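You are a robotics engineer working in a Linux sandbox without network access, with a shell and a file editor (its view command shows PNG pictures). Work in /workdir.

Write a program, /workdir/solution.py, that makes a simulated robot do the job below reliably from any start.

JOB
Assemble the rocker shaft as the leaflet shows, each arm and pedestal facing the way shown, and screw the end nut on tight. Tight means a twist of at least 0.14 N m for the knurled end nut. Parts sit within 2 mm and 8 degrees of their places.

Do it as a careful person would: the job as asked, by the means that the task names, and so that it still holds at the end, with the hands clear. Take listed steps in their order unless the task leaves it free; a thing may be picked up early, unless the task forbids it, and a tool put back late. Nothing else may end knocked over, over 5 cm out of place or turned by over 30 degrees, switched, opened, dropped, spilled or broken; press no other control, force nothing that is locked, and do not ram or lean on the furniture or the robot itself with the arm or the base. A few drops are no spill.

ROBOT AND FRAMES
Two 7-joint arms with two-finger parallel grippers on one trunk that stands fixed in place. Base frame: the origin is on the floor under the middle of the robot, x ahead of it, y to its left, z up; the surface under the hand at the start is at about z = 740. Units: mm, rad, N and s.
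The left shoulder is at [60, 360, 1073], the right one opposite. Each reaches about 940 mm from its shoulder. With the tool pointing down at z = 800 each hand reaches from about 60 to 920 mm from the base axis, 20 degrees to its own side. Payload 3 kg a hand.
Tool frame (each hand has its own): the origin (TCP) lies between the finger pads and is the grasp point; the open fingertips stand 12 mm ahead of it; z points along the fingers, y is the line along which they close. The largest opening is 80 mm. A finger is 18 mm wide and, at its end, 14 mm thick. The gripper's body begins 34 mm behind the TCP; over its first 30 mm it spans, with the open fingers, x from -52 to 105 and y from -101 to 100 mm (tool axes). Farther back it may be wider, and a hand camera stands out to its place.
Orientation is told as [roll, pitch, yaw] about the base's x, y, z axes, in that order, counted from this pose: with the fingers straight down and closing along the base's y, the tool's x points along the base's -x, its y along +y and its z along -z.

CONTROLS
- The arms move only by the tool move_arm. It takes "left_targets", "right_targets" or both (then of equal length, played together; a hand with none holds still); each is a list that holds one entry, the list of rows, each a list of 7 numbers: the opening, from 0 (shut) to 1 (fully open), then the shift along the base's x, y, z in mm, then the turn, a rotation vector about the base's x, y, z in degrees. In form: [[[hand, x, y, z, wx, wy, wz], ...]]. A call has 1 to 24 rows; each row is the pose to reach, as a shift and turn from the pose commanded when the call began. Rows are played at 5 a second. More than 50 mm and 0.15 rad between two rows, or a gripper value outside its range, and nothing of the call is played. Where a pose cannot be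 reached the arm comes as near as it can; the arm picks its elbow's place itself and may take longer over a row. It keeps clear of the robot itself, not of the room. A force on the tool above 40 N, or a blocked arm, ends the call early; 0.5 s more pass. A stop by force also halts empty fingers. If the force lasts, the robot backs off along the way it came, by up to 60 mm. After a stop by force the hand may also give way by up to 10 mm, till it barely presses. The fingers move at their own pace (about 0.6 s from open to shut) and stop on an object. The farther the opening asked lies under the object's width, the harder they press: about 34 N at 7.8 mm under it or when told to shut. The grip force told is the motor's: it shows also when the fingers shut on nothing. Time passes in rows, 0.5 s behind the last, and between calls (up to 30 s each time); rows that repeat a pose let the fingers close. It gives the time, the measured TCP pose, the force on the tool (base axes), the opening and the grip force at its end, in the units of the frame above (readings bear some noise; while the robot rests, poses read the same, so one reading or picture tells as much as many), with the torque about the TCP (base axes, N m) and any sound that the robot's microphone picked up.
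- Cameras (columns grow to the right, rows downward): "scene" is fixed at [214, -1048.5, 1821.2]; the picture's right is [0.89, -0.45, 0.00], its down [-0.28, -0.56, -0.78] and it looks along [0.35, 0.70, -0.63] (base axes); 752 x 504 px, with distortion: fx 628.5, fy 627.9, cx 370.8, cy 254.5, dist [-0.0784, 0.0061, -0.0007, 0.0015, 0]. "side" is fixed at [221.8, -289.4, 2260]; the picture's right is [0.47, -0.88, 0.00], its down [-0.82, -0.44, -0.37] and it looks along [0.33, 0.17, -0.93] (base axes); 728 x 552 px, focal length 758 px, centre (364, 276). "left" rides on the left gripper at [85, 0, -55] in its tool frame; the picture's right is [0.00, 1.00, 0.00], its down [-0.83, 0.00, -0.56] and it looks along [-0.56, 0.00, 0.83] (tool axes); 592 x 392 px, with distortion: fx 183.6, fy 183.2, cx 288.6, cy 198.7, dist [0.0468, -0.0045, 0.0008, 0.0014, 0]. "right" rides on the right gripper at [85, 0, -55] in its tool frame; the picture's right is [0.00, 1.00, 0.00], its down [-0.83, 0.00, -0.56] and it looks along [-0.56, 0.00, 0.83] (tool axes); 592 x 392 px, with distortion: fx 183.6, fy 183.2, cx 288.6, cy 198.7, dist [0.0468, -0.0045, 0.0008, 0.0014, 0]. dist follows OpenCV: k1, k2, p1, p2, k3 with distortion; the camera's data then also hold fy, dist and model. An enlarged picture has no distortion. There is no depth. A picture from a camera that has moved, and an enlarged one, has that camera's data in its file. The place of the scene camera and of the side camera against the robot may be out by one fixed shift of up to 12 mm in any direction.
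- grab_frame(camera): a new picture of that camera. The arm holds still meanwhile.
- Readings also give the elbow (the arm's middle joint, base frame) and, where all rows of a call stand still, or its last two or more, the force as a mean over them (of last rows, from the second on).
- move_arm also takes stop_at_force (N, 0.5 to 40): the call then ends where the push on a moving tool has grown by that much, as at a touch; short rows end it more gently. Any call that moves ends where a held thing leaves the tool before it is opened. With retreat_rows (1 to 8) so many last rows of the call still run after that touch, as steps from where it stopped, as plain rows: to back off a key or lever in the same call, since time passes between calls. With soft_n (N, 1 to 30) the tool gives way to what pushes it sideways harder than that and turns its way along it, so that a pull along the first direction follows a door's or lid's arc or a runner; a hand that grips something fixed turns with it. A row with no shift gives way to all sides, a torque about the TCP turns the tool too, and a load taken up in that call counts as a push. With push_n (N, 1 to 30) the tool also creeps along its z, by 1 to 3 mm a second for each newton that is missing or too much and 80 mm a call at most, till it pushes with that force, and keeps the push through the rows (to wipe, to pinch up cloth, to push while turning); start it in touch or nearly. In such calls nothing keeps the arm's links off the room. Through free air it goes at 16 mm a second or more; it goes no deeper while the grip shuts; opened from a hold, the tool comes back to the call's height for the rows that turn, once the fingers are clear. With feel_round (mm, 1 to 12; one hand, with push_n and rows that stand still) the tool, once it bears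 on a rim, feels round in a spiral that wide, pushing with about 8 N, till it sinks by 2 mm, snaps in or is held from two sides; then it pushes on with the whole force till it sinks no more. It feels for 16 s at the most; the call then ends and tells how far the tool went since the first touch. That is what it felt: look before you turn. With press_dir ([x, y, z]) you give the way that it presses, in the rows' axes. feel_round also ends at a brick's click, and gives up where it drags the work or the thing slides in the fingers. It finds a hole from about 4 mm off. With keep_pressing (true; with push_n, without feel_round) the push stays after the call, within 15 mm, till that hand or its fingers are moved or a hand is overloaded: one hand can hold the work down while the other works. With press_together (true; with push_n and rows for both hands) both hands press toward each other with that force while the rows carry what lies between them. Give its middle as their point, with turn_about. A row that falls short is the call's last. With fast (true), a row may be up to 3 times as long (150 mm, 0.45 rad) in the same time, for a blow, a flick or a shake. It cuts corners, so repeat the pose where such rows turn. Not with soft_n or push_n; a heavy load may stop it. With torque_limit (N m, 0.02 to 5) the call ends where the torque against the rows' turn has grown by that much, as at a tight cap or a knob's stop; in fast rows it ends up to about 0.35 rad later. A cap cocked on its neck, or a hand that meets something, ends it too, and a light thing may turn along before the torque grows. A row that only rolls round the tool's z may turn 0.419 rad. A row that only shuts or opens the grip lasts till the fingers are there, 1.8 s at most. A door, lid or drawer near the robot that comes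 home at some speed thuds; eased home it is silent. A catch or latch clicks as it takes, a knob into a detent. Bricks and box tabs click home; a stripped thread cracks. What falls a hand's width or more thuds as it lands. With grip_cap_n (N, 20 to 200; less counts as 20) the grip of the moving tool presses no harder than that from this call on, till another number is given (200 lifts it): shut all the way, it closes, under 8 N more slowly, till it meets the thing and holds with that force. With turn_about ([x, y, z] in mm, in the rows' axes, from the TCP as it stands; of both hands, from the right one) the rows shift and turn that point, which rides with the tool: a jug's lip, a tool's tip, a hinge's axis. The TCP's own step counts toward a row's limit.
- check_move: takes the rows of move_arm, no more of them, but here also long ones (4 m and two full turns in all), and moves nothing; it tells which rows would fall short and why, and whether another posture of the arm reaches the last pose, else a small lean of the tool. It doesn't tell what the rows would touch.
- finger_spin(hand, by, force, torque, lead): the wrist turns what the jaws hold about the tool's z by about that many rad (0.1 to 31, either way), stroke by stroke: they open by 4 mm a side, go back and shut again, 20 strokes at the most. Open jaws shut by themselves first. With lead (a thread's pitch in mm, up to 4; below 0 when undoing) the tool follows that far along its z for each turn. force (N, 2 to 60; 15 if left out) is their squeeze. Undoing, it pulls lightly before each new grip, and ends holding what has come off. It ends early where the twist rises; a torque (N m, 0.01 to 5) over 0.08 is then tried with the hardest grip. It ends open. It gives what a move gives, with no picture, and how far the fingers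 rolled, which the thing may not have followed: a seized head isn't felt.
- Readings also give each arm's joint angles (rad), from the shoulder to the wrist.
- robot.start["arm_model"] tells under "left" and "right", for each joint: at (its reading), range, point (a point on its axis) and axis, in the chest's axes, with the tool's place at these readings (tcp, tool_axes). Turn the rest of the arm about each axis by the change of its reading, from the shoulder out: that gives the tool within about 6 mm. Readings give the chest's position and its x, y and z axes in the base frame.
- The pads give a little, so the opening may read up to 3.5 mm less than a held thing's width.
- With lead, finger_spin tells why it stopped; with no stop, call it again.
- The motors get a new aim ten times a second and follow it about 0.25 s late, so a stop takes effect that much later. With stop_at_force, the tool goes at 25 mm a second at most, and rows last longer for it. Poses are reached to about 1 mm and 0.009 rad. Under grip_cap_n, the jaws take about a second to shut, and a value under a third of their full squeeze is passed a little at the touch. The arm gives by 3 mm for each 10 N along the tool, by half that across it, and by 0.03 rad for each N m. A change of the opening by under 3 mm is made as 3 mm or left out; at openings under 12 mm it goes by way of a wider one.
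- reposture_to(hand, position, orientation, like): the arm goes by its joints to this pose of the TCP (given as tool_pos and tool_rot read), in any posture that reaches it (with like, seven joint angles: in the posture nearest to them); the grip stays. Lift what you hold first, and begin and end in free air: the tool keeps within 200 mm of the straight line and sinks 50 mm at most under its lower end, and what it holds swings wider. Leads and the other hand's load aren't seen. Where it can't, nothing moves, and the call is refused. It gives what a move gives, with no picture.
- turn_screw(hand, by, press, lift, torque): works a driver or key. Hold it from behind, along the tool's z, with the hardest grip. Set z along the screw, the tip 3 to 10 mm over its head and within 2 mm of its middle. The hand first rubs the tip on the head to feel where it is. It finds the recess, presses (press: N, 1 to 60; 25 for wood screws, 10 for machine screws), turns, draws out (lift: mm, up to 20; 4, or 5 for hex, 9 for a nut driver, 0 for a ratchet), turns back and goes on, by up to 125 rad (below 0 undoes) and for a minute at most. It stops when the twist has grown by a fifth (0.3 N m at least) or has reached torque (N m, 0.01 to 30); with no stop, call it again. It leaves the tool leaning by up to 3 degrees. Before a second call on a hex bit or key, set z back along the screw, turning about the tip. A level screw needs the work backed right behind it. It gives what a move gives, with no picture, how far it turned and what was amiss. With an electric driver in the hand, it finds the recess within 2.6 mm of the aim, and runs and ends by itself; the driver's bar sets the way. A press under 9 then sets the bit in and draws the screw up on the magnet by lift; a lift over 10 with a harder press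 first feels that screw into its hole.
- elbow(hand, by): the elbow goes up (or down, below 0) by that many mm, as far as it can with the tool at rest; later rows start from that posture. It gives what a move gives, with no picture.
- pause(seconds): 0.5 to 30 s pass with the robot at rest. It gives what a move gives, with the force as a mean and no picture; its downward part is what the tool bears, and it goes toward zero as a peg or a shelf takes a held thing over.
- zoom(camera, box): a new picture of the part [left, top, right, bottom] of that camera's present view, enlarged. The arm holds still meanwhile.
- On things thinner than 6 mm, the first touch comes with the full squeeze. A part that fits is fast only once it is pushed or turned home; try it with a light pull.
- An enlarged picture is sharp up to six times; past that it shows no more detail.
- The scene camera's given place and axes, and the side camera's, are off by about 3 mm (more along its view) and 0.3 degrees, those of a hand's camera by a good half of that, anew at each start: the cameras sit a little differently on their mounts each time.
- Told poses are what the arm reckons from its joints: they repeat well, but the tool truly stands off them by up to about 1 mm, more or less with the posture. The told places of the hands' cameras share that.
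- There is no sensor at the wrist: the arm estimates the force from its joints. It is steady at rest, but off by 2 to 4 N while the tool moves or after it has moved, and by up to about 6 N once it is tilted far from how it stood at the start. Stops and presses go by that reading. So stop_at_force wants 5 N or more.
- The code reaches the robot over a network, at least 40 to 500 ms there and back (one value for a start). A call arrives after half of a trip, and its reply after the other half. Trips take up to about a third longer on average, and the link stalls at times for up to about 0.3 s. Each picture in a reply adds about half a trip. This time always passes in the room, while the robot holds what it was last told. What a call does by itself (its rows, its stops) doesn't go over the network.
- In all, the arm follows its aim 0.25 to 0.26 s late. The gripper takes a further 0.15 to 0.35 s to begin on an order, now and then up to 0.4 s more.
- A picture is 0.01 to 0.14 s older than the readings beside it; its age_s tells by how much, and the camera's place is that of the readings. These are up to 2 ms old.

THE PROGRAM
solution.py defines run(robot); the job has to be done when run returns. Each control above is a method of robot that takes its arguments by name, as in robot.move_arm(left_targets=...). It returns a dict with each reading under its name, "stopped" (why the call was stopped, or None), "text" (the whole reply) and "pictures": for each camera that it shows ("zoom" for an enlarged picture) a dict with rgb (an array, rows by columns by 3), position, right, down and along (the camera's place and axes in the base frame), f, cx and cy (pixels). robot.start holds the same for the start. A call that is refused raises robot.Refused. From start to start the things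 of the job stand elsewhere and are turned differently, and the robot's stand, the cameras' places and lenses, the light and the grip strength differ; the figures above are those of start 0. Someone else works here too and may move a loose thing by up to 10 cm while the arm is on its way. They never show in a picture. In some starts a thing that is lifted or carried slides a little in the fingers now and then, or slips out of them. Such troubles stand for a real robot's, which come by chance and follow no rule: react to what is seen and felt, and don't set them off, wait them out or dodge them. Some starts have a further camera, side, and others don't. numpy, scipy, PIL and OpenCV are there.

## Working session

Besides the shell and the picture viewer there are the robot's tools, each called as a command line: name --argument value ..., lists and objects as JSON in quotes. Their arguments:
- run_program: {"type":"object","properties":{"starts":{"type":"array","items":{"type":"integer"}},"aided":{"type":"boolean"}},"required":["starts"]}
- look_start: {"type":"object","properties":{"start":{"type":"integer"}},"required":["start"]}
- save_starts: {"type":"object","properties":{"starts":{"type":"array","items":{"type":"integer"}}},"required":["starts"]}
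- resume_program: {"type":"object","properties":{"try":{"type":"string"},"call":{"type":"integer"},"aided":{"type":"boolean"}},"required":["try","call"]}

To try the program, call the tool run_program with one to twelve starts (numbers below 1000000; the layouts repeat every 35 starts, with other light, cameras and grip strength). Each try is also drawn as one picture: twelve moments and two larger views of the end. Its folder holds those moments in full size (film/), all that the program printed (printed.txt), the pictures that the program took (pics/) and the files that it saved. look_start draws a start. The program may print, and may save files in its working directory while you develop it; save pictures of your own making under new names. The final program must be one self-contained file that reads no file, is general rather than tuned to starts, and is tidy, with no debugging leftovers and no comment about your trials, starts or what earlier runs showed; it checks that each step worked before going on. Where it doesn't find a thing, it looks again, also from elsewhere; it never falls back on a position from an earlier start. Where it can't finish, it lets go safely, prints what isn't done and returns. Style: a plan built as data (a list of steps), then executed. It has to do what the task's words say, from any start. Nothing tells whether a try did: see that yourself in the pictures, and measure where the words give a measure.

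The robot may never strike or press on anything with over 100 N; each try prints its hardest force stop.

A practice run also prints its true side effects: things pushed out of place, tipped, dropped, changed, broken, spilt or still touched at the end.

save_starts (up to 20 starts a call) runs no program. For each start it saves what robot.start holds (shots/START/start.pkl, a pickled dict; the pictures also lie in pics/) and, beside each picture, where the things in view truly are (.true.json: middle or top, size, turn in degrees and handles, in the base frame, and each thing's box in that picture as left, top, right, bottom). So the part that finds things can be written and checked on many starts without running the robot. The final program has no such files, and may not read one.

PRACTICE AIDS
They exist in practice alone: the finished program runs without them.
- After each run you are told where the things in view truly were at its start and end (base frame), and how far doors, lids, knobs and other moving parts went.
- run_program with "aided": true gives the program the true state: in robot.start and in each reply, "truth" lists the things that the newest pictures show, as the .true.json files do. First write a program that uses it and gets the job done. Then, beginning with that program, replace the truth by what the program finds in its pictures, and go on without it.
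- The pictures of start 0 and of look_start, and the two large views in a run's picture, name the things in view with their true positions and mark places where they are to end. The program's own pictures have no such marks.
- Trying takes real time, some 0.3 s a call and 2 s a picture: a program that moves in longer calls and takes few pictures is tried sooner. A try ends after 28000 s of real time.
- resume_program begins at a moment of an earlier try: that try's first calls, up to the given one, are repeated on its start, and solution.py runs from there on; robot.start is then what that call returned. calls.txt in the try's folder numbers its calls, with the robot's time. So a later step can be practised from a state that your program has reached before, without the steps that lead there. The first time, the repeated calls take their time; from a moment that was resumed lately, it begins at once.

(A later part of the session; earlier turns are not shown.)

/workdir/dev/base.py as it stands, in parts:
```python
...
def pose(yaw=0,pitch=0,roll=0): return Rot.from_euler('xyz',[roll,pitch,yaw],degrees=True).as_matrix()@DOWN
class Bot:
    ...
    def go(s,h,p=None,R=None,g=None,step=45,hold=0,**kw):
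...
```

View /workdir/dev/a.png

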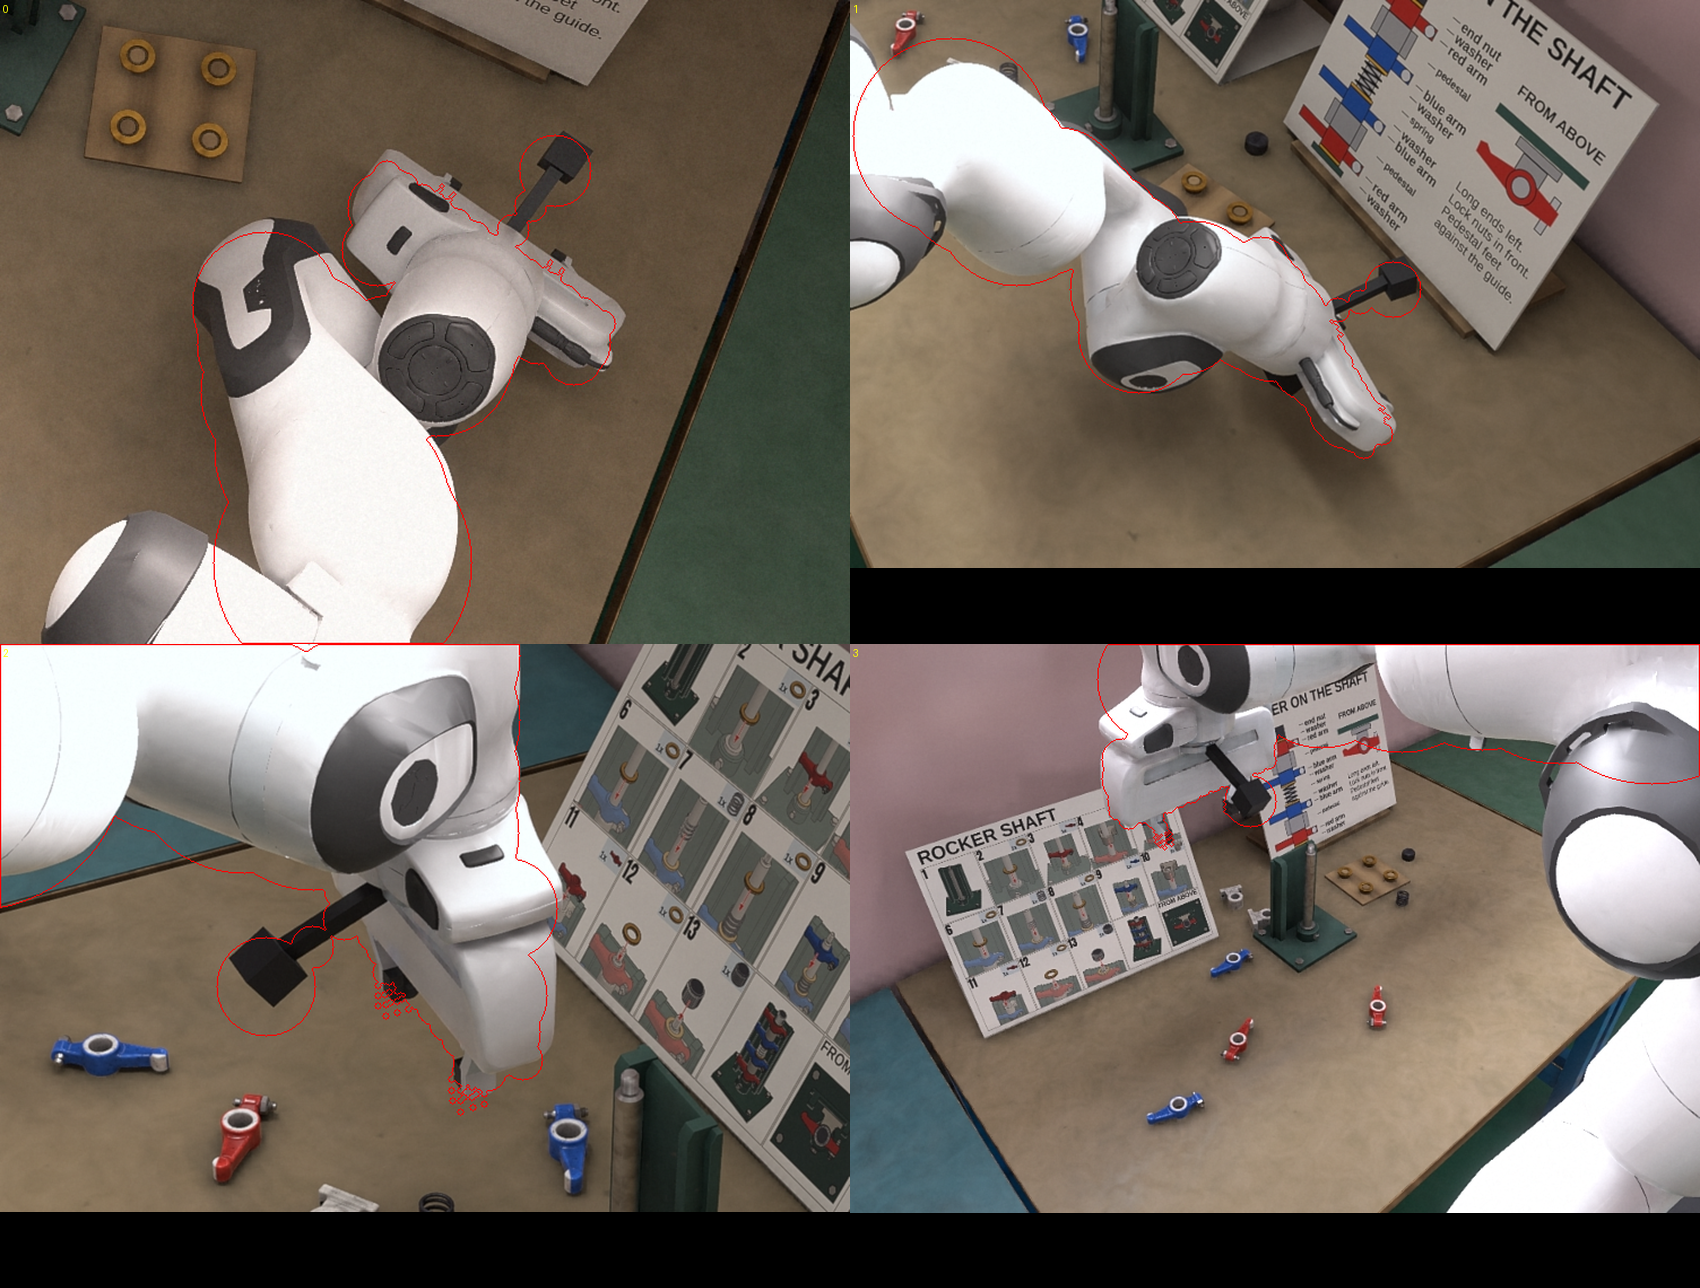

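```bash
cd /workdir; cat > dev/e5.py <<'E'
def run(robot):
    b=Bot(robot); out=[]
    def keep(tag,h,r):
        p=dict(list(r['pictures'].values())[0]); out.append((tag,h,p,{k:v for k,v in b.last.items() if k.startswith(h)}))
    for h,s in (('left',1),('right',-1)):
        b.go(h,[520,240*s,1080],pose(0),hold=2)
    for h,s in (('left',1),('right',-1)):
        keep('wide',h,robot.grab_frame(camera=h))
        for v in (0,124):
            for u in (0,194,388):
                keep('tile',h,robot.zoom(camera=h,box=[u,v,u+204,v+135]))
        keep('open',h,robot.zoom(camera=h,box=[165,190,415,355]))
        b.go(h,g=0,hold=6)
        keep('shut',h,robot.zoom(camera=h,box=[238,238,338,304]))
    pickle.dump(out,open('data.pkl','wb'))
E
cat dev/base.py dev/e5.py | sed 's/^        print(.*//' > solution.py
```

```text
(no output)
```

run_program --starts '[35,36,37,38,39,40,41,42,43,44,45,46]' --aided true

```text
start 35: the program ran to its end; ended at 23 s after 22 calls; force stops 0; side effects: none; picture: runs/008_start35/film.png
truly, at the start (base frame, mm): shaft washer middle [834.0, -263.0, 756.0], turned -80.0 degrees; red rocker arm middle [630.0, 186.0, 749.0], turned 54.0 degrees; shaft pedestal middle [648.0, 74.0, 751.0], turned -56.0 degrees; blue rocker arm middle [583.0, 309.0, 749.0], turned 149.0 degrees; shaft washer middle [814.0, -203.0, 756.0], turned -69.0 degrees; spacer spring middle [710.0, 53.0, 752.0], turned 49.0 degrees; shaft washer middle [777.0, -282.0, 756.0], turned -72.0 degrees; blue rocker arm middle [821.0, 79.0, 749.0], turned 70.0 degrees; shaft pedestal middle [613.0, -93.0, 751.0], turned -67.0 degrees; red rocker arm middle [536.0, 35.0, 749.0], turned -141.0 degrees; shaft washer middle [757.0, -221.0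, 756.0], turned -78.0 degrees; knurled end nut middle [914.0, -177.0, 749.0], turned 140.0 degrees
truly, at the end (base frame, mm): shaft washer middle [834.0, -263.0, 756.0], turned -80.0 degrees; red rocker arm middle [630.0, 186.0, 749.0], turned 54.0 degrees; shaft pedestal middle [648.0, 74.0, 751.0], turned -56.0 degrees; blue rocker arm middle [583.0, 309.0, 749.0], turned 149.0 degrees; shaft washer middle [814.0, -203.0, 756.0], turned -69.0 degrees; spacer spring middle [710.0, 53.0, 752.0], turned 49.0 degrees; shaft washer middle [777.0, -282.0, 756.0], turned -72.0 degrees; blue rocker arm middle [821.0, 79.0, 749.0], turned 70.0 degrees; shaft pedestal middle [613.0, -93.0, 751.0], turned -67.0 degrees; red rocker arm middle [536.0, 35.0, 749.0], turned -141.0 degrees; shaft washer middle [757.0, -221.0, 756.0], turned -78.0 degrees; knurled end nut middle [914.0, -177.0, 749.0], turned 140.0 degrees; washer rack middle [796.0, -242.0, 749.0], turned -72.0 degrees

start 36: the program ran to its end; ended at 16 s after 22 calls; force stops 0; side effects: none; picture: runs/008_start36/film.png
truly, at the start (base frame, mm): shaft washer middle [833.0, -273.0, 756.0], turned -84.0 degrees; red rocker arm middle [693.0, 200.0, 749.0], turned 133.0 degrees; shaft pedestal middle [795.0, 135.0, 751.0], turned -155.0 degrees; blue rocker arm middle [642.0, 19.0, 749.0], turned -163.0 degrees; shaft washer middle [817.0, -211.0, 756.0], turned -73.0 degrees; spacer spring middle [785.0, 56.0, 752.0], turned -130.0 degrees; shaft washer middle [775.0, -288.0, 756.0], turned -76.0 degrees; blue rocker arm middle [532.0, 19.0, 749.0], turned 71.0 degrees; shaft pedestal middle [653.0, -144.0, 751.0], turned 27.0 degrees; red rocker arm middle [777.0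, 257.0, 749.0], turned -108.0 degrees; shaft washer middle [759.0, -226.0, 756.0], turned -82.0 degrees; knurled end nut middle [566.0, -118.0, 749.0], turned 8.0 degrees
truly, at the end (base frame, mm): shaft washer middle [833.0, -273.0, 756.0], turned -84.0 degrees; red rocker arm middle [693.0, 200.0, 749.0], turned 133.0 degrees; shaft pedestal middle [795.0, 135.0, 751.0], turned -155.0 degrees; blue rocker arm middle [642.0, 19.0, 749.0], turned -163.0 degrees; shaft washer middle [817.0, -211.0, 756.0], turned -73.0 degrees; spacer spring middle [785.0, 56.0, 752.0], turned -130.0 degrees; shaft washer middle [775.0, -288.0, 756.0], turned -76.0 degrees; blue rocker arm middle [532.0, 19.0, 749.0], turned 71.0 degrees; shaft pedestal middle [653.0, -144.0, 751.0], turned 27.0 degrees; red rocker arm middle [777.0, 257.0, 749.0], turned -108.0 degrees; shaft washer middle [759.0, -226.0, 756.0], turned -82.0 degrees; knurled end nut middle [566.0, -118.0, 749.0], turned 8.0 degrees; washer rack middle [796.0, -250.0, 749.0], turned -76.0 degrees

start 37: the program ran to its end; ended at 16 s after 22 calls; force stops 0; side effects: none; picture: runs/008_start37/film.png
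truly, at the start (base frame, mm): shaft washer middle [774.0, -249.0, 756.0], turned -88.0 degrees; red rocker arm middle [808.0, 193.0, 749.0], turned -64.0 degrees; shaft pedestal middle [856.0, -127.0, 751.0], turned 67.0 degrees; blue rocker arm middle [673.0, 217.0, 749.0], turned -149.0 degrees; shaft washer middle [764.0, -186.0, 756.0], turned -77.0 degrees; spacer spring middle [726.0, -357.0, 752.0], turned -164.0 degrees; shaft washer middle [715.0, -259.0, 756.0], turned -80.0 degrees; blue rocker arm middle [563.0, 56.0, 749.0], turned 9.0 degrees; shaft pedestal middle [472.0, 23.0, 751.0], turned -46.0 degrees; red rocker arm middle [769.0, 340.0, 749.0], turned 130.0 degrees; shaft washer middle [705.0, -196.0, 756.0], turned -86.0 degrees; knurled end nut middle [581.0, -105.0, 749.0], turned -22.0 degrees
truly, at the end (base frame, mm): shaft washer middle [774.0, -249.0, 756.0], turned -88.0 degrees; red rocker arm middle [808.0, 193.0, 749.0], turned -64.0 degrees; shaft pedestal middle [856.0, -127.0, 751.0], turned 67.0 degrees; blue rocker arm middle [673.0, 217.0, 749.0], turned -149.0 degrees; shaft washer middle [764.0, -186.0, 756.0], turned -77.0 degrees; spacer spring middle [726.0, -357.0, 752.0], turned -164.0 degrees; shaft washer middle [715.0, -259.0, 756.0], turned -80.0 degrees; blue rocker arm middle [563.0, 56.0, 749.0], turned 9.0 degrees; shaft pedestal middle [472.0, 23.0, 751.0], turned -46.0 degrees; red rocker arm middle [769.0, 340.0, 749.0], turned 130.0 degrees; shaft washer middle [705.0, -196.0, 756.0], turned -86.0 degrees; knurled end nut middle [581.0, -105.0, 749.0], turned -22.0 degrees; washer rack middle [739.0, -222.0, 749.0], turned -80.0 degrees

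start 38: the program ran to its end; ended at 14 s after 22 calls; force stops 0; side effects: none; picture: runs/008_start38/film.png
truly, at the start (base frame, mm): shaft washer middle [827.0, -237.0, 756.0], turned -71.0 degrees; red rocker arm middle [638.0, -108.0, 749.0], turned 72.0 degrees; shaft pedestal middle [696.0, 222.0, 751.0], turned -8.0 degrees; blue rocker arm middle [474.0, 108.0, 749.0], turned 36.0 degrees; shaft washer middle [798.0, -180.0, 756.0], turned -60.0 degrees; spacer spring middle [852.0, -81.0, 752.0], turned -176.0 degrees; shaft washer middle [774.0, -264.0, 756.0], turned -63.0 degrees; blue rocker arm middle [790.0, 191.0, 749.0], turned 154.0 degrees; shaft pedestal middle [669.0, 126.0, 751.0], turned 129.0 degrees; red rocker arm middle [576.0, 97.0, 749.0], turned 154.0 degrees; shaft washer middle [745.0, -207.0, 756.0], turned -69.0 degrees; knurled end nut middle [583.0, -1.0, 749.0], turned 177.0 degrees
truly, at the end (base frame, mm): shaft washer middle [827.0, -237.0, 756.0], turned -71.0 degrees; red rocker arm middle [638.0, -108.0, 749.0], turned 72.0 degrees; shaft pedestal middle [696.0, 222.0, 751.0], turned -8.0 degrees; blue rocker arm middle [474.0, 108.0, 749.0], turned 36.0 degrees; shaft washer middle [798.0, -180.0, 756.0], turned -60.0 degrees; spacer spring middle [852.0, -81.0, 752.0], turned -176.0 degrees; shaft washer middle [774.0, -264.0, 756.0], turned -63.0 degrees; blue rocker arm middle [790.0, 191.0, 749.0], turned 154.0 degrees; shaft pedestal middle [669.0, 126.0, 751.0], turned 129.0 degrees; red rocker arm middle [576.0, 97.0, 749.0], turned 154.0 degrees; shaft washer middle [745.0, -207.0, 756.0], turned -69.0 degrees; knurled end nut middle [583.0, -1.0, 749.0], turned 177.0 degrees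; washer rack middle [786.0, -222.0, 749.0], turned -63.0 degrees

start 39: the program ran to its end; ended at 18 s after 22 calls; force stops 0; side effects: none; picture: runs/008_start39/film.png
truly, at the start (base frame, mm): shaft washer middle [799.0, -199.0, 756.0], turned -103.0 degrees; red rocker arm middle [446.0, 77.0, 749.0], turned -89.0 degrees; shaft pedestal middle [751.0, 182.0, 751.0], turned 76.0 degrees; blue rocker arm middle [640.0, 357.0, 749.0], turned -6.0 degrees; shaft washer middle [805.0, -135.0, 756.0], turned -92.0 degrees; spacer spring middle [501.0, -250.0, 752.0], turned 109.0 degrees; shaft washer middle [740.0, -194.0, 756.0], turned -95.0 degrees; blue rocker arm middle [832.0, -43.0, 749.0], turned 33.0 degrees; shaft pedestal middle [548.0, -100.0, 751.0], turned 85.0 degrees; red rocker arm middle [669.0, 162.0, 749.0], turned -119.0 degrees; shaft washer middle [745.0, -130.0, 756.0], turned -101.0 degrees; knurled end nut middle [670.0, -100.0, 749.0], turned 173.0 degrees; washer rack middle [772.0, -164.0, 749.0], turned -95.0 degrees; leaflet middle [914.0, 341.0, 873.0], turned -93.0 degrees
truly, at the end (base frame, mm): shaft washer middle [799.0, -199.0, 756.0], turned -103.0 degrees; red rocker arm middle [446.0, 77.0, 749.0], turned -89.0 degrees; shaft pedestal middle [751.0, 182.0, 751.0], turned 76.0 degrees; blue rocker arm middle [640.0, 357.0, 749.0], turned -6.0 degrees; shaft washer middle [805.0, -135.0, 756.0], turned -92.0 degrees; spacer spring middle [501.0, -250.0, 752.0], turned 109.0 degrees; shaft washer middle [740.0, -194.0, 756.0], turned -95.0 degrees; blue rocker arm middle [832.0, -43.0, 749.0], turned 33.0 degrees; shaft pedestal middle [548.0, -100.0, 751.0], turned 85.0 degrees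; red rocker arm middle [669.0, 162.0, 749.0], turned -119.0 degrees; shaft washer middle [745.0, -130.0, 756.0], turned -101.0 degrees; knurled end nut middle [670.0, -100.0, 749.0], turned 173.0 degrees; washer rack middle [772.0, -164.0, 749.0], turned -95.0 degrees

start 40: the program ran to its end; ended at 12 s after 22 calls; force stops 0; side effects: none; picture: runs/008_start40/film.png
truly, at the start (base frame, mm): shaft washer middle [746.0, -169.0, 756.0], turned -102.0 degrees; red rocker arm middle [565.0, 308.0, 749.0], turned 120.0 degrees; shaft pedestal middle [832.0, 104.0, 751.0], turned -109.0 degrees; blue rocker arm middle [522.0, 454.0, 749.0], turned -100.0 degrees; shaft washer middle [751.0, -105.0, 756.0], turned -91.0 degrees; spacer spring middle [627.0, -132.0, 752.0], turned -4.0 degrees; shaft washer middle [687.0, -164.0, 756.0], turned -94.0 degrees; blue rocker arm middle [699.0, 215.0, 749.0], turned -86.0 degrees; shaft pedestal middle [752.0, 103.0, 751.0], turned -25.0 degrees; red rocker arm middle [476.0, 103.0, 749.0], turned 135.0 degrees; shaft washer middle [691.0, -100.0, 756.0], turned -100.0 degrees; knurled end nut middle [715.0, -250.0, 749.0], turned -168.0 degrees; washer rack middle [719.0, -135.0, 749.0], turned -94.0 degrees
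truly, at the end (base frame, mm): shaft washer middle [746.0, -169.0, 756.0], turned -102.0 degrees; red rocker arm middle [565.0, 308.0, 749.0], turned 120.0 degrees; shaft pedestal middle [832.0, 104.0, 751.0], turned -109.0 degrees; blue rocker arm middle [522.0, 454.0, 749.0], turned -100.0 degrees; shaft washer middle [751.0, -105.0, 756.0], turned -91.0 degrees; spacer spring middle [627.0, -132.0, 752.0], turned -4.0 degrees; shaft washer middle [687.0, -164.0, 756.0], turned -94.0 degrees; blue rocker arm middle [699.0, 215.0, 749.0], turned -86.0 degrees; shaft pedestal middle [752.0, 103.0, 751.0], turned -25.0 degrees; red rocker arm middle [476.0, 103.0, 749.0], turned 135.0 degrees; shaft washer middle [691.0, -100.0, 756.0], turned -100.0 degrees; knurled end nut middle [715.0, -250.0, 749.0], turned -168.0 degrees; washer rack middle [719.0, -135.0, 749.0], turned -94.0 degrees

start 41: the program ran to its end; ended at 24 s after 22 calls; force stops 0; side effects: none; picture: runs/008_start41/film.png
truly, at the start (base frame, mm): shaft washer middle [721.0, -180.0, 756.0], turned -70.0 degrees; red rocker arm middle [712.0, 204.0, 749.0], turned -49.0 degrees; shaft pedestal middle [824.0, 216.0, 751.0], turned 91.0 degrees; blue rocker arm middle [567.0, 0.0, 749.0], turned 64.0 degrees; shaft washer middle [691.0, -124.0, 756.0], turned -59.0 degrees; spacer spring middle [756.0, 124.0, 752.0], turned 155.0 degrees; shaft washer middle [668.0, -208.0, 756.0], turned -62.0 degrees; blue rocker arm middle [571.0, 317.0, 749.0], turned 113.0 degrees; shaft pedestal middle [750.0, 320.0, 751.0], turned -104.0 degrees; red rocker arm middle [597.0, 105.0, 749.0], turned -3.0 degrees; shaft washer middle [638.0, -152.0, 756.0], turned -68.0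 degrees; knurled end nut middle [824.0, -25.0, 749.0], turned 165.0 degrees; washer rack middle [680.0, -166.0, 749.0], turned -62.0 degrees
truly, at the end (base frame, mm): shaft washer middle [721.0, -180.0, 756.0], turned -70.0 degrees; red rocker arm middle [712.0, 204.0, 749.0], turned -49.0 degrees; shaft pedestal middle [824.0, 216.0, 751.0], turned 91.0 degrees; blue rocker arm middle [567.0, 0.0, 749.0], turned 64.0 degrees; shaft washer middle [691.0, -124.0, 756.0], turned -59.0 degrees; spacer spring middle [756.0, 124.0, 752.0], turned 155.0 degrees; shaft washer middle [668.0, -208.0, 756.0], turned -62.0 degrees; blue rocker arm middle [571.0, 317.0, 749.0], turned 113.0 degrees; shaft pedestal middle [750.0, 320.0, 751.0], turned -104.0 degrees; red rocker arm middle [597.0, 105.0, 749.0], turned -3.0 degrees; shaft washer middle [638.0, -152.0, 756.0], turned -68.0 degrees; knurled end nut middle [824.0, -25.0, 749.0], turned 165.0 degrees; washer rack middle [680.0, -166.0, 749.0], turned -62.0 degrees

start 42: the program ran to its end; ended at 11 s after 22 calls; force stops 0; side effects: none; picture: runs/008_start42/film.png
truly, at the start (base frame, mm): shaft washer middle [758.0, -202.0, 756.0], turned -69.0 degrees; red rocker arm middle [653.0, 335.0, 749.0], turned 75.0 degrees; shaft pedestal middle [580.0, -21.0, 751.0], turned 145.0 degrees; blue rocker arm middle [607.0, 158.0, 749.0], turned -73.0 degrees; shaft washer middle [727.0, -146.0, 756.0], turned -58.0 degrees; spacer spring middle [439.0, -106.0, 752.0], turned -122.0 degrees; shaft washer middle [706.0, -231.0, 756.0], turned -61.0 degrees; blue rocker arm middle [431.0, 134.0, 749.0], turned 69.0 degrees; shaft pedestal middle [541.0, 149.0, 751.0], turned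 92.0 degrees; red rocker arm middle [700.0, 222.0, 749.0], turned -27.0 degrees; shaft washer middle [675.0, -175.0, 756.0], turned -67.0 degrees; knurled end nut middle [696.0, 134.0, 749.0], turned 43.0 degrees; washer rack middle [717.0, -188.0, 749.0], turned -61.0 degrees
truly, at the end (base frame, mm): shaft washer middle [758.0, -202.0, 756.0], turned -69.0 degrees; red rocker arm middle [653.0, 335.0, 749.0], turned 75.0 degrees; shaft pedestal middle [580.0, -21.0, 751.0], turned 145.0 degrees; blue rocker arm middle [607.0, 158.0, 749.0], turned -73.0 degrees; shaft washer middle [727.0, -146.0, 756.0], turned -58.0 degrees; spacer spring middle [439.0, -106.0, 752.0], turned -122.0 degrees; shaft washer middle [706.0, -231.0, 756.0], turned -61.0 degrees; blue rocker arm middle [431.0, 134.0, 749.0], turned 69.0 degrees; shaft pedestal middle [541.0, 149.0, 751.0], turned 92.0 degrees; red rocker arm middle [700.0, 222.0, 749.0], turned -27.0 degrees; shaft washer middle [675.0, -175.0, 756.0], turned -67.0 degrees; knurled end nut middle [696.0, 134.0, 749.0], turned 43.0 degrees; washer rack middle [717.0, -188.0, 749.0], turned -61.0 degrees

start 43: the program ran to its end; ended at 11 s after 22 calls; force stops 0; side effects: none; picture: runs/008_start43/film.png
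truly, at the start (base frame, mm): shaft washer middle [747.0, -112.0, 756.0], turned -97.0 degrees; red rocker arm middle [486.0, 137.0, 749.0], turned -111.0 degrees; shaft pedestal middle [632.0, 405.0, 751.0], turned 111.0 degrees; blue rocker arm middle [581.0, 269.0, 749.0], turned -148.0 degrees; shaft washer middle [745.0, -48.0, 756.0], turned -86.0 degrees; spacer spring middle [602.0, -72.0, 752.0], turned 115.0 degrees; shaft washer middle [687.0, -114.0, 756.0], turned -89.0 degrees; blue rocker arm middle [856.0, 89.0, 749.0], turned -170.0 degrees; shaft pedestal middle [572.0, 39.0, 751.0], turned -87.0 degrees; red rocker arm middle [707.0, 298.0, 749.0], turned -169.0 degrees; shaft washer middle [685.0, -50.0, 756.0], turned -95.0 degrees; knurled end nut middle [507.0, -37.0, 749.0], turned -18.0 degrees; washer rack middle [716.0, -81.0, 749.0], turned -89.0 degrees
truly, at the end (base frame, mm): shaft washer middle [747.0, -112.0, 756.0], turned -97.0 degrees; red rocker arm middle [486.0, 137.0, 749.0], turned -111.0 degrees; shaft pedestal middle [632.0, 405.0, 751.0], turned 111.0 degrees; blue rocker arm middle [581.0, 269.0, 749.0], turned -148.0 degrees; shaft washer middle [745.0, -48.0, 756.0], turned -86.0 degrees; spacer spring middle [602.0, -72.0, 752.0], turned 115.0 degrees; shaft washer middle [687.0, -114.0, 756.0], turned -89.0 degrees; blue rocker arm middle [856.0, 89.0, 749.0], turned -170.0 degrees; shaft pedestal middle [572.0, 39.0, 751.0], turned -87.0 degrees; red rocker arm middle [707.0, 298.0, 749.0], turned -169.0 degrees; shaft washer middle [685.0, -50.0, 756.0], turned -95.0 degrees; knurled end nut middle [507.0, -37.0, 749.0], turned -18.0 degrees; washer rack middle [716.0, -81.0, 749.0], turned -89.0 degrees

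start 44: the program ran to its end; ended at 20 s after 22 calls; force stops 0; side effects: none; picture: runs/008_start44/film.png
truly, at the start (base frame, mm): shaft washer middle [642.0, -324.0, 756.0], turned -123.0 degrees; red rocker arm middle [515.0, 165.0, 749.0], turned -140.0 degrees; shaft pedestal middle [459.0, -126.0, 751.0], turned -145.0 degrees; blue rocker arm middle [595.0, 263.0, 749.0], turned -73.0 degrees; shaft washer middle [669.0, -266.0, 756.0], turned -112.0 degrees; spacer spring middle [788.0, -89.0, 752.0], turned 179.0 degrees; shaft washer middle [587.0, -298.0, 756.0], turned -115.0 degrees; blue rocker arm middle [700.0, 110.0, 749.0], turned -56.0 degrees; shaft pedestal middle [863.0, -75.0, 751.0], turned -95.0 degrees; red rocker arm middle [570.0, -11.0, 749.0], turned 84.0 degrees; shaft washer middle [615.0, -240.0, 756.0], turned -121.0 degrees; knurled end nut middle [823.0, -337.0, 749.0], turned 145.0 degrees
truly, at the end (base frame, mm): shaft washer middle [642.0, -324.0, 756.0], turned -123.0 degrees; red rocker arm middle [515.0, 165.0, 749.0], turned -140.0 degrees; shaft pedestal middle [459.0, -126.0, 751.0], turned -145.0 degrees; blue rocker arm middle [595.0, 263.0, 749.0], turned -73.0 degrees; shaft washer middle [669.0, -266.0, 756.0], turned -112.0 degrees; spacer spring middle [788.0, -89.0, 752.0], turned 179.0 degrees; shaft washer middle [587.0, -298.0, 756.0], turned -115.0 degrees; blue rocker arm middle [700.0, 110.0, 749.0], turned -56.0 degrees; shaft pedestal middle [863.0, -75.0, 751.0], turned -95.0 degrees; red rocker arm middle [570.0, -11.0, 749.0], turned 84.0 degrees; shaft washer middle [615.0, -240.0, 756.0], turned -121.0 degrees; knurled end nut middle [823.0, -337.0, 749.0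], turned 145.0 degrees; washer rack middle [628.0, -282.0, 749.0], turned -115.0 degrees; leaflet middle [859.0, 281.0, 873.0], turned -87.0 degrees

start 45: the program ran to its end; ended at 12 s after 22 calls; force stops 0; side effects: none; picture: runs/008_start45/film.png
truly, at the start (base frame, mm): shaft washer middle [787.0, -208.0, 756.0], turned -91.0 degrees; red rocker arm middle [590.0, 259.0, 749.0], turned -119.0 degrees; shaft pedestal middle [690.0, 125.0, 751.0], turned 134.0 degrees; blue rocker arm middle [620.0, -22.0, 749.0], turned 95.0 degrees; shaft washer middle [779.0, -144.0, 756.0], turned -80.0 degrees; spacer spring middle [595.0, -253.0, 752.0], turned 81.0 degrees; shaft washer middle [728.0, -215.0, 756.0], turned -83.0 degrees; blue rocker arm middle [708.0, 242.0, 749.0], turned 124.0 degrees; shaft pedestal middle [871.0, -77.0, 751.0], turned 2.0 degrees; red rocker arm middle [502.0, -53.0, 749.0], turned -143.0 degrees; shaft washer middle [720.0, -152.0, 756.0], turned -89.0 degrees; knurled end nut middle [848.0, -200.0, 749.0], turned 98.0 degrees
truly, at the end (base frame, mm): shaft washer middle [787.0, -208.0, 756.0], turned -91.0 degrees; red rocker arm middle [590.0, 259.0, 749.0], turned -119.0 degrees; shaft pedestal middle [690.0, 125.0, 751.0], turned 134.0 degrees; blue rocker arm middle [620.0, -22.0, 749.0], turned 95.0 degrees; shaft washer middle [779.0, -144.0, 756.0], turned -80.0 degrees; spacer spring middle [595.0, -253.0, 752.0], turned 81.0 degrees; shaft washer middle [728.0, -215.0, 756.0], turned -83.0 degrees; blue rocker arm middle [708.0, 242.0, 749.0], turned 124.0 degrees; shaft pedestal middle [871.0, -77.0, 751.0], turned 2.0 degrees; red rocker arm middle [502.0, -53.0, 749.0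], turned -143.0 degrees; shaft washer middle [720.0, -152.0, 756.0], turned -89.0 degrees; knurled end nut middle [848.0, -200.0, 749.0], turned 98.0 degrees; washer rack middle [753.0, -180.0, 749.0], turned -83.0 degrees

start 46: the program ran to its end; ended at 19 s after 22 calls; force stops 0; side effects: none; picture: runs/008_start46/film.png
truly, at the start (base frame, mm): shaft washer middle [777.0, -127.0, 756.0], turned -88.0 degrees; red rocker arm middle [599.0, 396.0, 749.0], turned 179.0 degrees; shaft pedestal middle [441.0, 246.0, 751.0], turned -32.0 degrees; blue rocker arm middle [730.0, 371.0, 749.0], turned 134.0 degrees; shaft washer middle [766.0, -64.0, 756.0], turned -77.0 degrees; spacer spring middle [835.0, 1.0, 752.0], turned -137.0 degrees; shaft washer middle [718.0, -137.0, 756.0], turned -80.0 degrees; blue rocker arm middle [682.0, 256.0, 749.0], turned -100.0 degrees; shaft pedestal middle [598.0, -62.0, 751.0], turned -5.0 degrees; red rocker arm middle [566.0, 221.0, 749.0], turned 95.0 degrees; shaft washer middle [707.0, -74.0, 756.0], turned -86.0 degrees; knurled end nut middle [535.0, -19.0, 749.0], turned -11.0 degrees; washer rack middle [742.0, -101.0, 749.0], turned -80.0 degrees
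truly, at the end (base frame, mm): shaft washer middle [777.0, -127.0, 756.0], turned -88.0 degrees; red rocker arm middle [599.0, 396.0, 749.0], turned 179.0 degrees; shaft pedestal middle [441.0, 246.0, 751.0], turned -32.0 degrees; blue rocker arm middle [730.0, 371.0, 749.0], turned 134.0 degrees; shaft washer middle [766.0, -64.0, 756.0], turned -77.0 degrees; spacer spring middle [835.0, 1.0, 752.0], turned -137.0 degrees; shaft washer middle [718.0, -137.0, 756.0], turned -80.0 degrees; blue rocker arm middle [682.0, 256.0, 749.0], turned -100.0 degrees; shaft pedestal middle [598.0, -62.0, 751.0], turned -5.0 degrees; red rocker arm middle [566.0, 221.0, 749.0], turned 95.0 degrees; shaft washer middle [707.0, -74.0, 756.0], turned -86.0 degrees; knurled end nut middle [535.0, -19.0, 749.0], turned -11.0 degrees; washer rack middle [742.0, -101.0, 749.0], turned -80.0 degrees
```

```bash
cd /workdir; ls runs | tail -3; ls runs/$(ls runs | tail -1); df -h /workdir | tail -1; du -sh runs
```

```text
008_start44
008_start45
008_start46
calls.txt
data.pkl
film
film.png
pics
printed.txt
solution.py
/dev/vda        252G  2.0G   80G   3% /
332M	runs
```

```bash
cd /workdir; ls; ls src dev runs; cat src/a_base.py; cat src/d_kin.py
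```

```text
dev
pics
runs
shots
solution.py
src
start0
dev:
a.png
b.png
base.py
e1.py
e2.py
e3.py
e4.py
e5.py
sheet.py
stands.py
t_kin.py
tri.py

runs:
003_start0
004_start0
005_start0
006_start0
007_start0
008_start35
008_start36
008_start37
008_start38
008_start39
008_start40
008_start41
008_start42
008_start43
008_start44
008_start45
008_start46

src:
a_base.py
d_kin.py
"""Assembles the rocker shaft: finds each part, threads it on the shaft and screws the nut on.

Lengths are in mm and poses are 4 x 4 matrices in the base frame. A part's own frame has its
origin in the middle of the bore's lower end and z along the bore; on the shaft its x points
at the guide and its y to the left.
"""
import heapq
import itertools
from dataclasses import dataclass, field

import cv2
import numpy as np
from scipy.spatial.transform import Rotation

TABLE = 740.0
HANDS = ("left", "right")
UP = np.array([0.0, 0.0, 1.0])


# ------------------------------------------------------------------------------------ geometry

def frame(position=(0, 0, 0), yaw=0.0, pitch=0.0, roll=0.0):
    """A pose from a position and angles in degrees."""
    pose = np.eye(4)
    pose[:3, :3] = Rotation.from_euler("xyz", [roll, pitch, yaw], degrees=True).as_matrix()
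    pose[:3, 3] = position
    return pose


def tool_frame(position=(0, 0, 0), yaw=0.0, pitch=0.0, roll=0.0):
    """A tool pose. At zero angles the fingers point down; a positive pitch lifts the camera."""
    return frame(position, yaw, pitch, roll) @ np.diag([-1.0, 1.0, -1.0, 1.0])


def shifted(pose, shift):
    moved = np.array(pose, float)
    moved[..., :3, 3] += shift
    return moved


def apply(pose, points):
    return np.asarray(points, float) @ pose[:3, :3].T + pose[:3, 3]


def inverse(pose):
    return np.linalg.inv(pose)


def nudged(pose, step):
    """The pose after a shift and a turn (a rotation vector in rad), both in its own axes."""
    delta = np.eye(4)
    delta[:3, :3] = Rotation.from_rotvec(step[3:]).as_matrix()
    delta[:3, 3] = step[:3]
    return pose @ delta


def difference(start, end):
    """The step that nudges one pose onto another."""
    delta = inverse(start) @ end
    return np.r_[delta[:3, 3], Rotation.from_matrix(delta[:3, :3]).as_rotvec()]


def heading(pose):
    return float(np.degrees(np.arctan2(pose[1, 0], pose[0, 0])))


def lean(pose):
    """The angle in degrees between a pose's z and the vertical, either way up."""
    return float(np.degrees(np.arccos(min(1.0, abs(pose[2, 2])))))


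def wrapped(degrees):
    return (degrees + 180.0) % 360.0 - 180.0


def norm(vectors):
    return np.linalg.norm(vectors, axis=-1)


def unit(vectors):
    return vectors / np.maximum(norm(vectors)[..., None], 1e-9)


def gap(first, second):
    """The level distance between two poses."""
    return float(norm(first[:2, 3] - second[:2, 3]))


# ---------------------------------------------------------------------------------- kinematics

class Kinematics:
    """One arm's joints, for many postures at once."""

    def __init__(self, model, chest):
        self.zero = np.array(model["at"])
        self.points = apply(chest, model["point"])
        self.axes = unit(np.array(model["axis"]) @ chest[:3, :3].T)
        self.low, self.high = np.array(model["range"]).T + [[0.06], [-0.06]]
        self.low[3] = 0.56
        self.shoulder = self.points[0]
        self.tool = np.eye(4)
        self.tool[:3, :3] = Rotation.from_matrix(np.transpose(model["tool_axes"])).as_matrix()
        self.tool[:3, 3] = model["tcp"]
        self.tool = chest @ self.tool

    def forward(self, postures):
        """The tool's poses and each joint's point and axis."""
        count = len(postures)
        turn, shift = np.tile(np.eye(3), (count, 1, 1)), np.zeros((count, 3))
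        points, axes = np.empty((2, count, 7, 3))
        for joint, (point, axis) in enumerate(zip(self.points, self.axes)):
            points[:, joint], axes[:, joint] = turn @ point + shift, turn @ axis
            cross = np.cross(np.eye(3), axis)
            angle = (postures[:, joint] - self.zero[joint])[:, None, None]
            turn = turn @ (np.eye(3) + np.sin(angle) * cross + (1 - np.cos(angle)) * (cross @ cross))
            shift = points[:, joint] - turn @ point
        poses = np.tile(np.eye(4), (count, 1, 1))
        poses[:, :3, :3] = turn @ self.tool[:3, :3]
        poses[:, :3, 3] = turn @ self.tool[:3, 3] + shift
        return poses, points, axes

    def solve(self, targets, postures, rounds=12, settle=0.0):
        """Postures near the given ones that reach the targets, and which of them do.

        With settle, the elbow is also drawn to its upright place.
        """
        postures = np.array(postures, float)
        for done in range(rounds + 1):
            poses, points, axes = self.forward(postures)
            turn = targets[:, :3, :3] @ poses[:, :3, :3].transpose(0, 2, 1)
            error = np.c_[(targets - poses)[:, :3, 3] / 300, Rotation.from_matrix(turn).as_rotvec()]
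            if done == rounds:
                return postures, norm(error) < 0.004
            swing = np.cross(axes, poses[:, None, :3, 3] - points) / 300
            jacobian = np.concatenate([swing, axes], 2).transpose(0, 2, 1)
            bias = np.zeros_like(postures)
            if done < rounds - 4:
                bias[:, 2] = -settle * postures[:, 2]
            for _ in range(2):
                rest = error - (jacobian @ bias[..., None])[..., 0]
                square = jacobian @ jacobian.transpose(0, 2, 1) + 2e-4 * np.eye(6)
                step = bias + (jacobian.transpose(0, 2, 1) @ np.linalg.solve(square, rest[..., None]))[..., 0]
                free = ~((postures <= self.low) & (step < 0) | (postures >= self.high) & (step > 0))
                jacobian, bias = jacobian * free[:, None], bias * free
            step *= np.minimum(1, 0.5 / np.maximum(np.abs(step).max(1, keepdims=True), 1e-9))
            postures = np.clip(postures + step, self.low, self.high)

    def natural(self, targets):
        """Elbow-up postures for the targets, and which of them reach."""
        offset = targets[:, :3, 3] - 150 * targets[:, :3, 2] - self.shoulder
        bearing = np.arctan2(offset[:, 1], offset[:, 0])
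        yaw = np.arctan2(-targets[:, 0, 1], targets[:, 1, 1])
        sense = np.sign(self.axes[0, 2])
        middle = (self.low[6] + self.high[6]) / 2
        seeds = np.tile([0.0, 0.6, 0.0, 1.6, 0.0, 0.9, 0.0], (len(targets), 1))
        seeds[:, 0] = sense * bearing
        seeds[:, 6] = (sense * (bearing - yaw) - middle + np.pi) % (2 * np.pi) + middle - np.pi
        return self.solve(targets, np.clip(seeds, self.low, self.high), 22, 0.6)

    def wrist_balls(self, postures):
        """The tool's poses, and balls (x, y, z, radius) that fill the forearm and the wrist."""
        poses, points, axes = self.forward(postures)
        wrist, side = points[:, 5], axes[:, 5]
        back = axes[:, 4] * np.sign(np.sum(axes[:, 4] * (points[:, 3] - wrist), 1))[:, None]
        centres = wrist[:, None] + FOREARM[:, :1] * back[:, None] + FOREARM[:, 1:2] * side[:, None]
        bridge = (wrist + poses[:, :3, 3] - 207 * poses[:, :3, 2]) / 2
        centres = np.concatenate([centres, bridge[:, None]], 1)
        radii = np.broadcast_to(np.r_[FOREARM[:, 2], 50][:, None], centres.shape[:2] + (1,))
        return poses, np.concatenate([centres, radii], 2)


# Balls of the forearm: back from the wrist's axis, along that axis, radius.
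FOREARM = np.array([
    (0, 0, 52), (0, 40, 56), (0, 82, 50), (40, 88, 42), (80, 88, 38), (120, 80, 40),
    (160, 55, 50), (200, 25, 58), (240, 0, 60), (290, 0, 62), (340, 0, 66)], float)

# Balls of the gripper's body, its camera and the last links, in the tool frame.
BODY = np.array(
    [(x, y, -44, 10) for x in (-10, 10) for y in np.linspace(-90, 90, 13)]
    + [(0, y, z, r) for z, r in ((-58, 23), (-80, 26)) for y in np.linspace(-79, 79, 9)]
    + [(0, y, -92, 33) for y in (-25, 0, 25)]
    + [(0, 55, -108, 20), (0, 82, -102, 20), (90, 0, -64, 25), (64, 0, -80, 11), (46, 0, -92, 11)]
    + [(x, -66, -120, 25) for x in (-13, 13)]
    + [(0, 0, z, 48) for z in (-130, -160, -195, -230, -250)], float)

# Balls of one finger, with y counted outward from its pad.
FINGER = np.array(
    [(x, y, z, 2) for x in (-7, 0, 7) for y in (2, 12) for z in (10, 3, -4)]
    + [(x, 10, -13, 7) for x in (-3, 3)] + [(0, 15, -25, 11)], float)


def finger_balls(width):
    outward = FINGER + (0, width / 2, 0, 0)
    return np.r_[outward, outward * (1, -1, 1, 1)]


def placed(balls, poses):
    """Balls given in a frame, for each of that frame's poses."""
    centres = balls[:, :3] @ poses[:, :3, :3].transpose(0, 2, 1) + poses[:, None, :3, 3]
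    return np.concatenate([centres, np.broadcast_to(balls[:, 3:], centres.shape[:2] + (1,))], 2)
```

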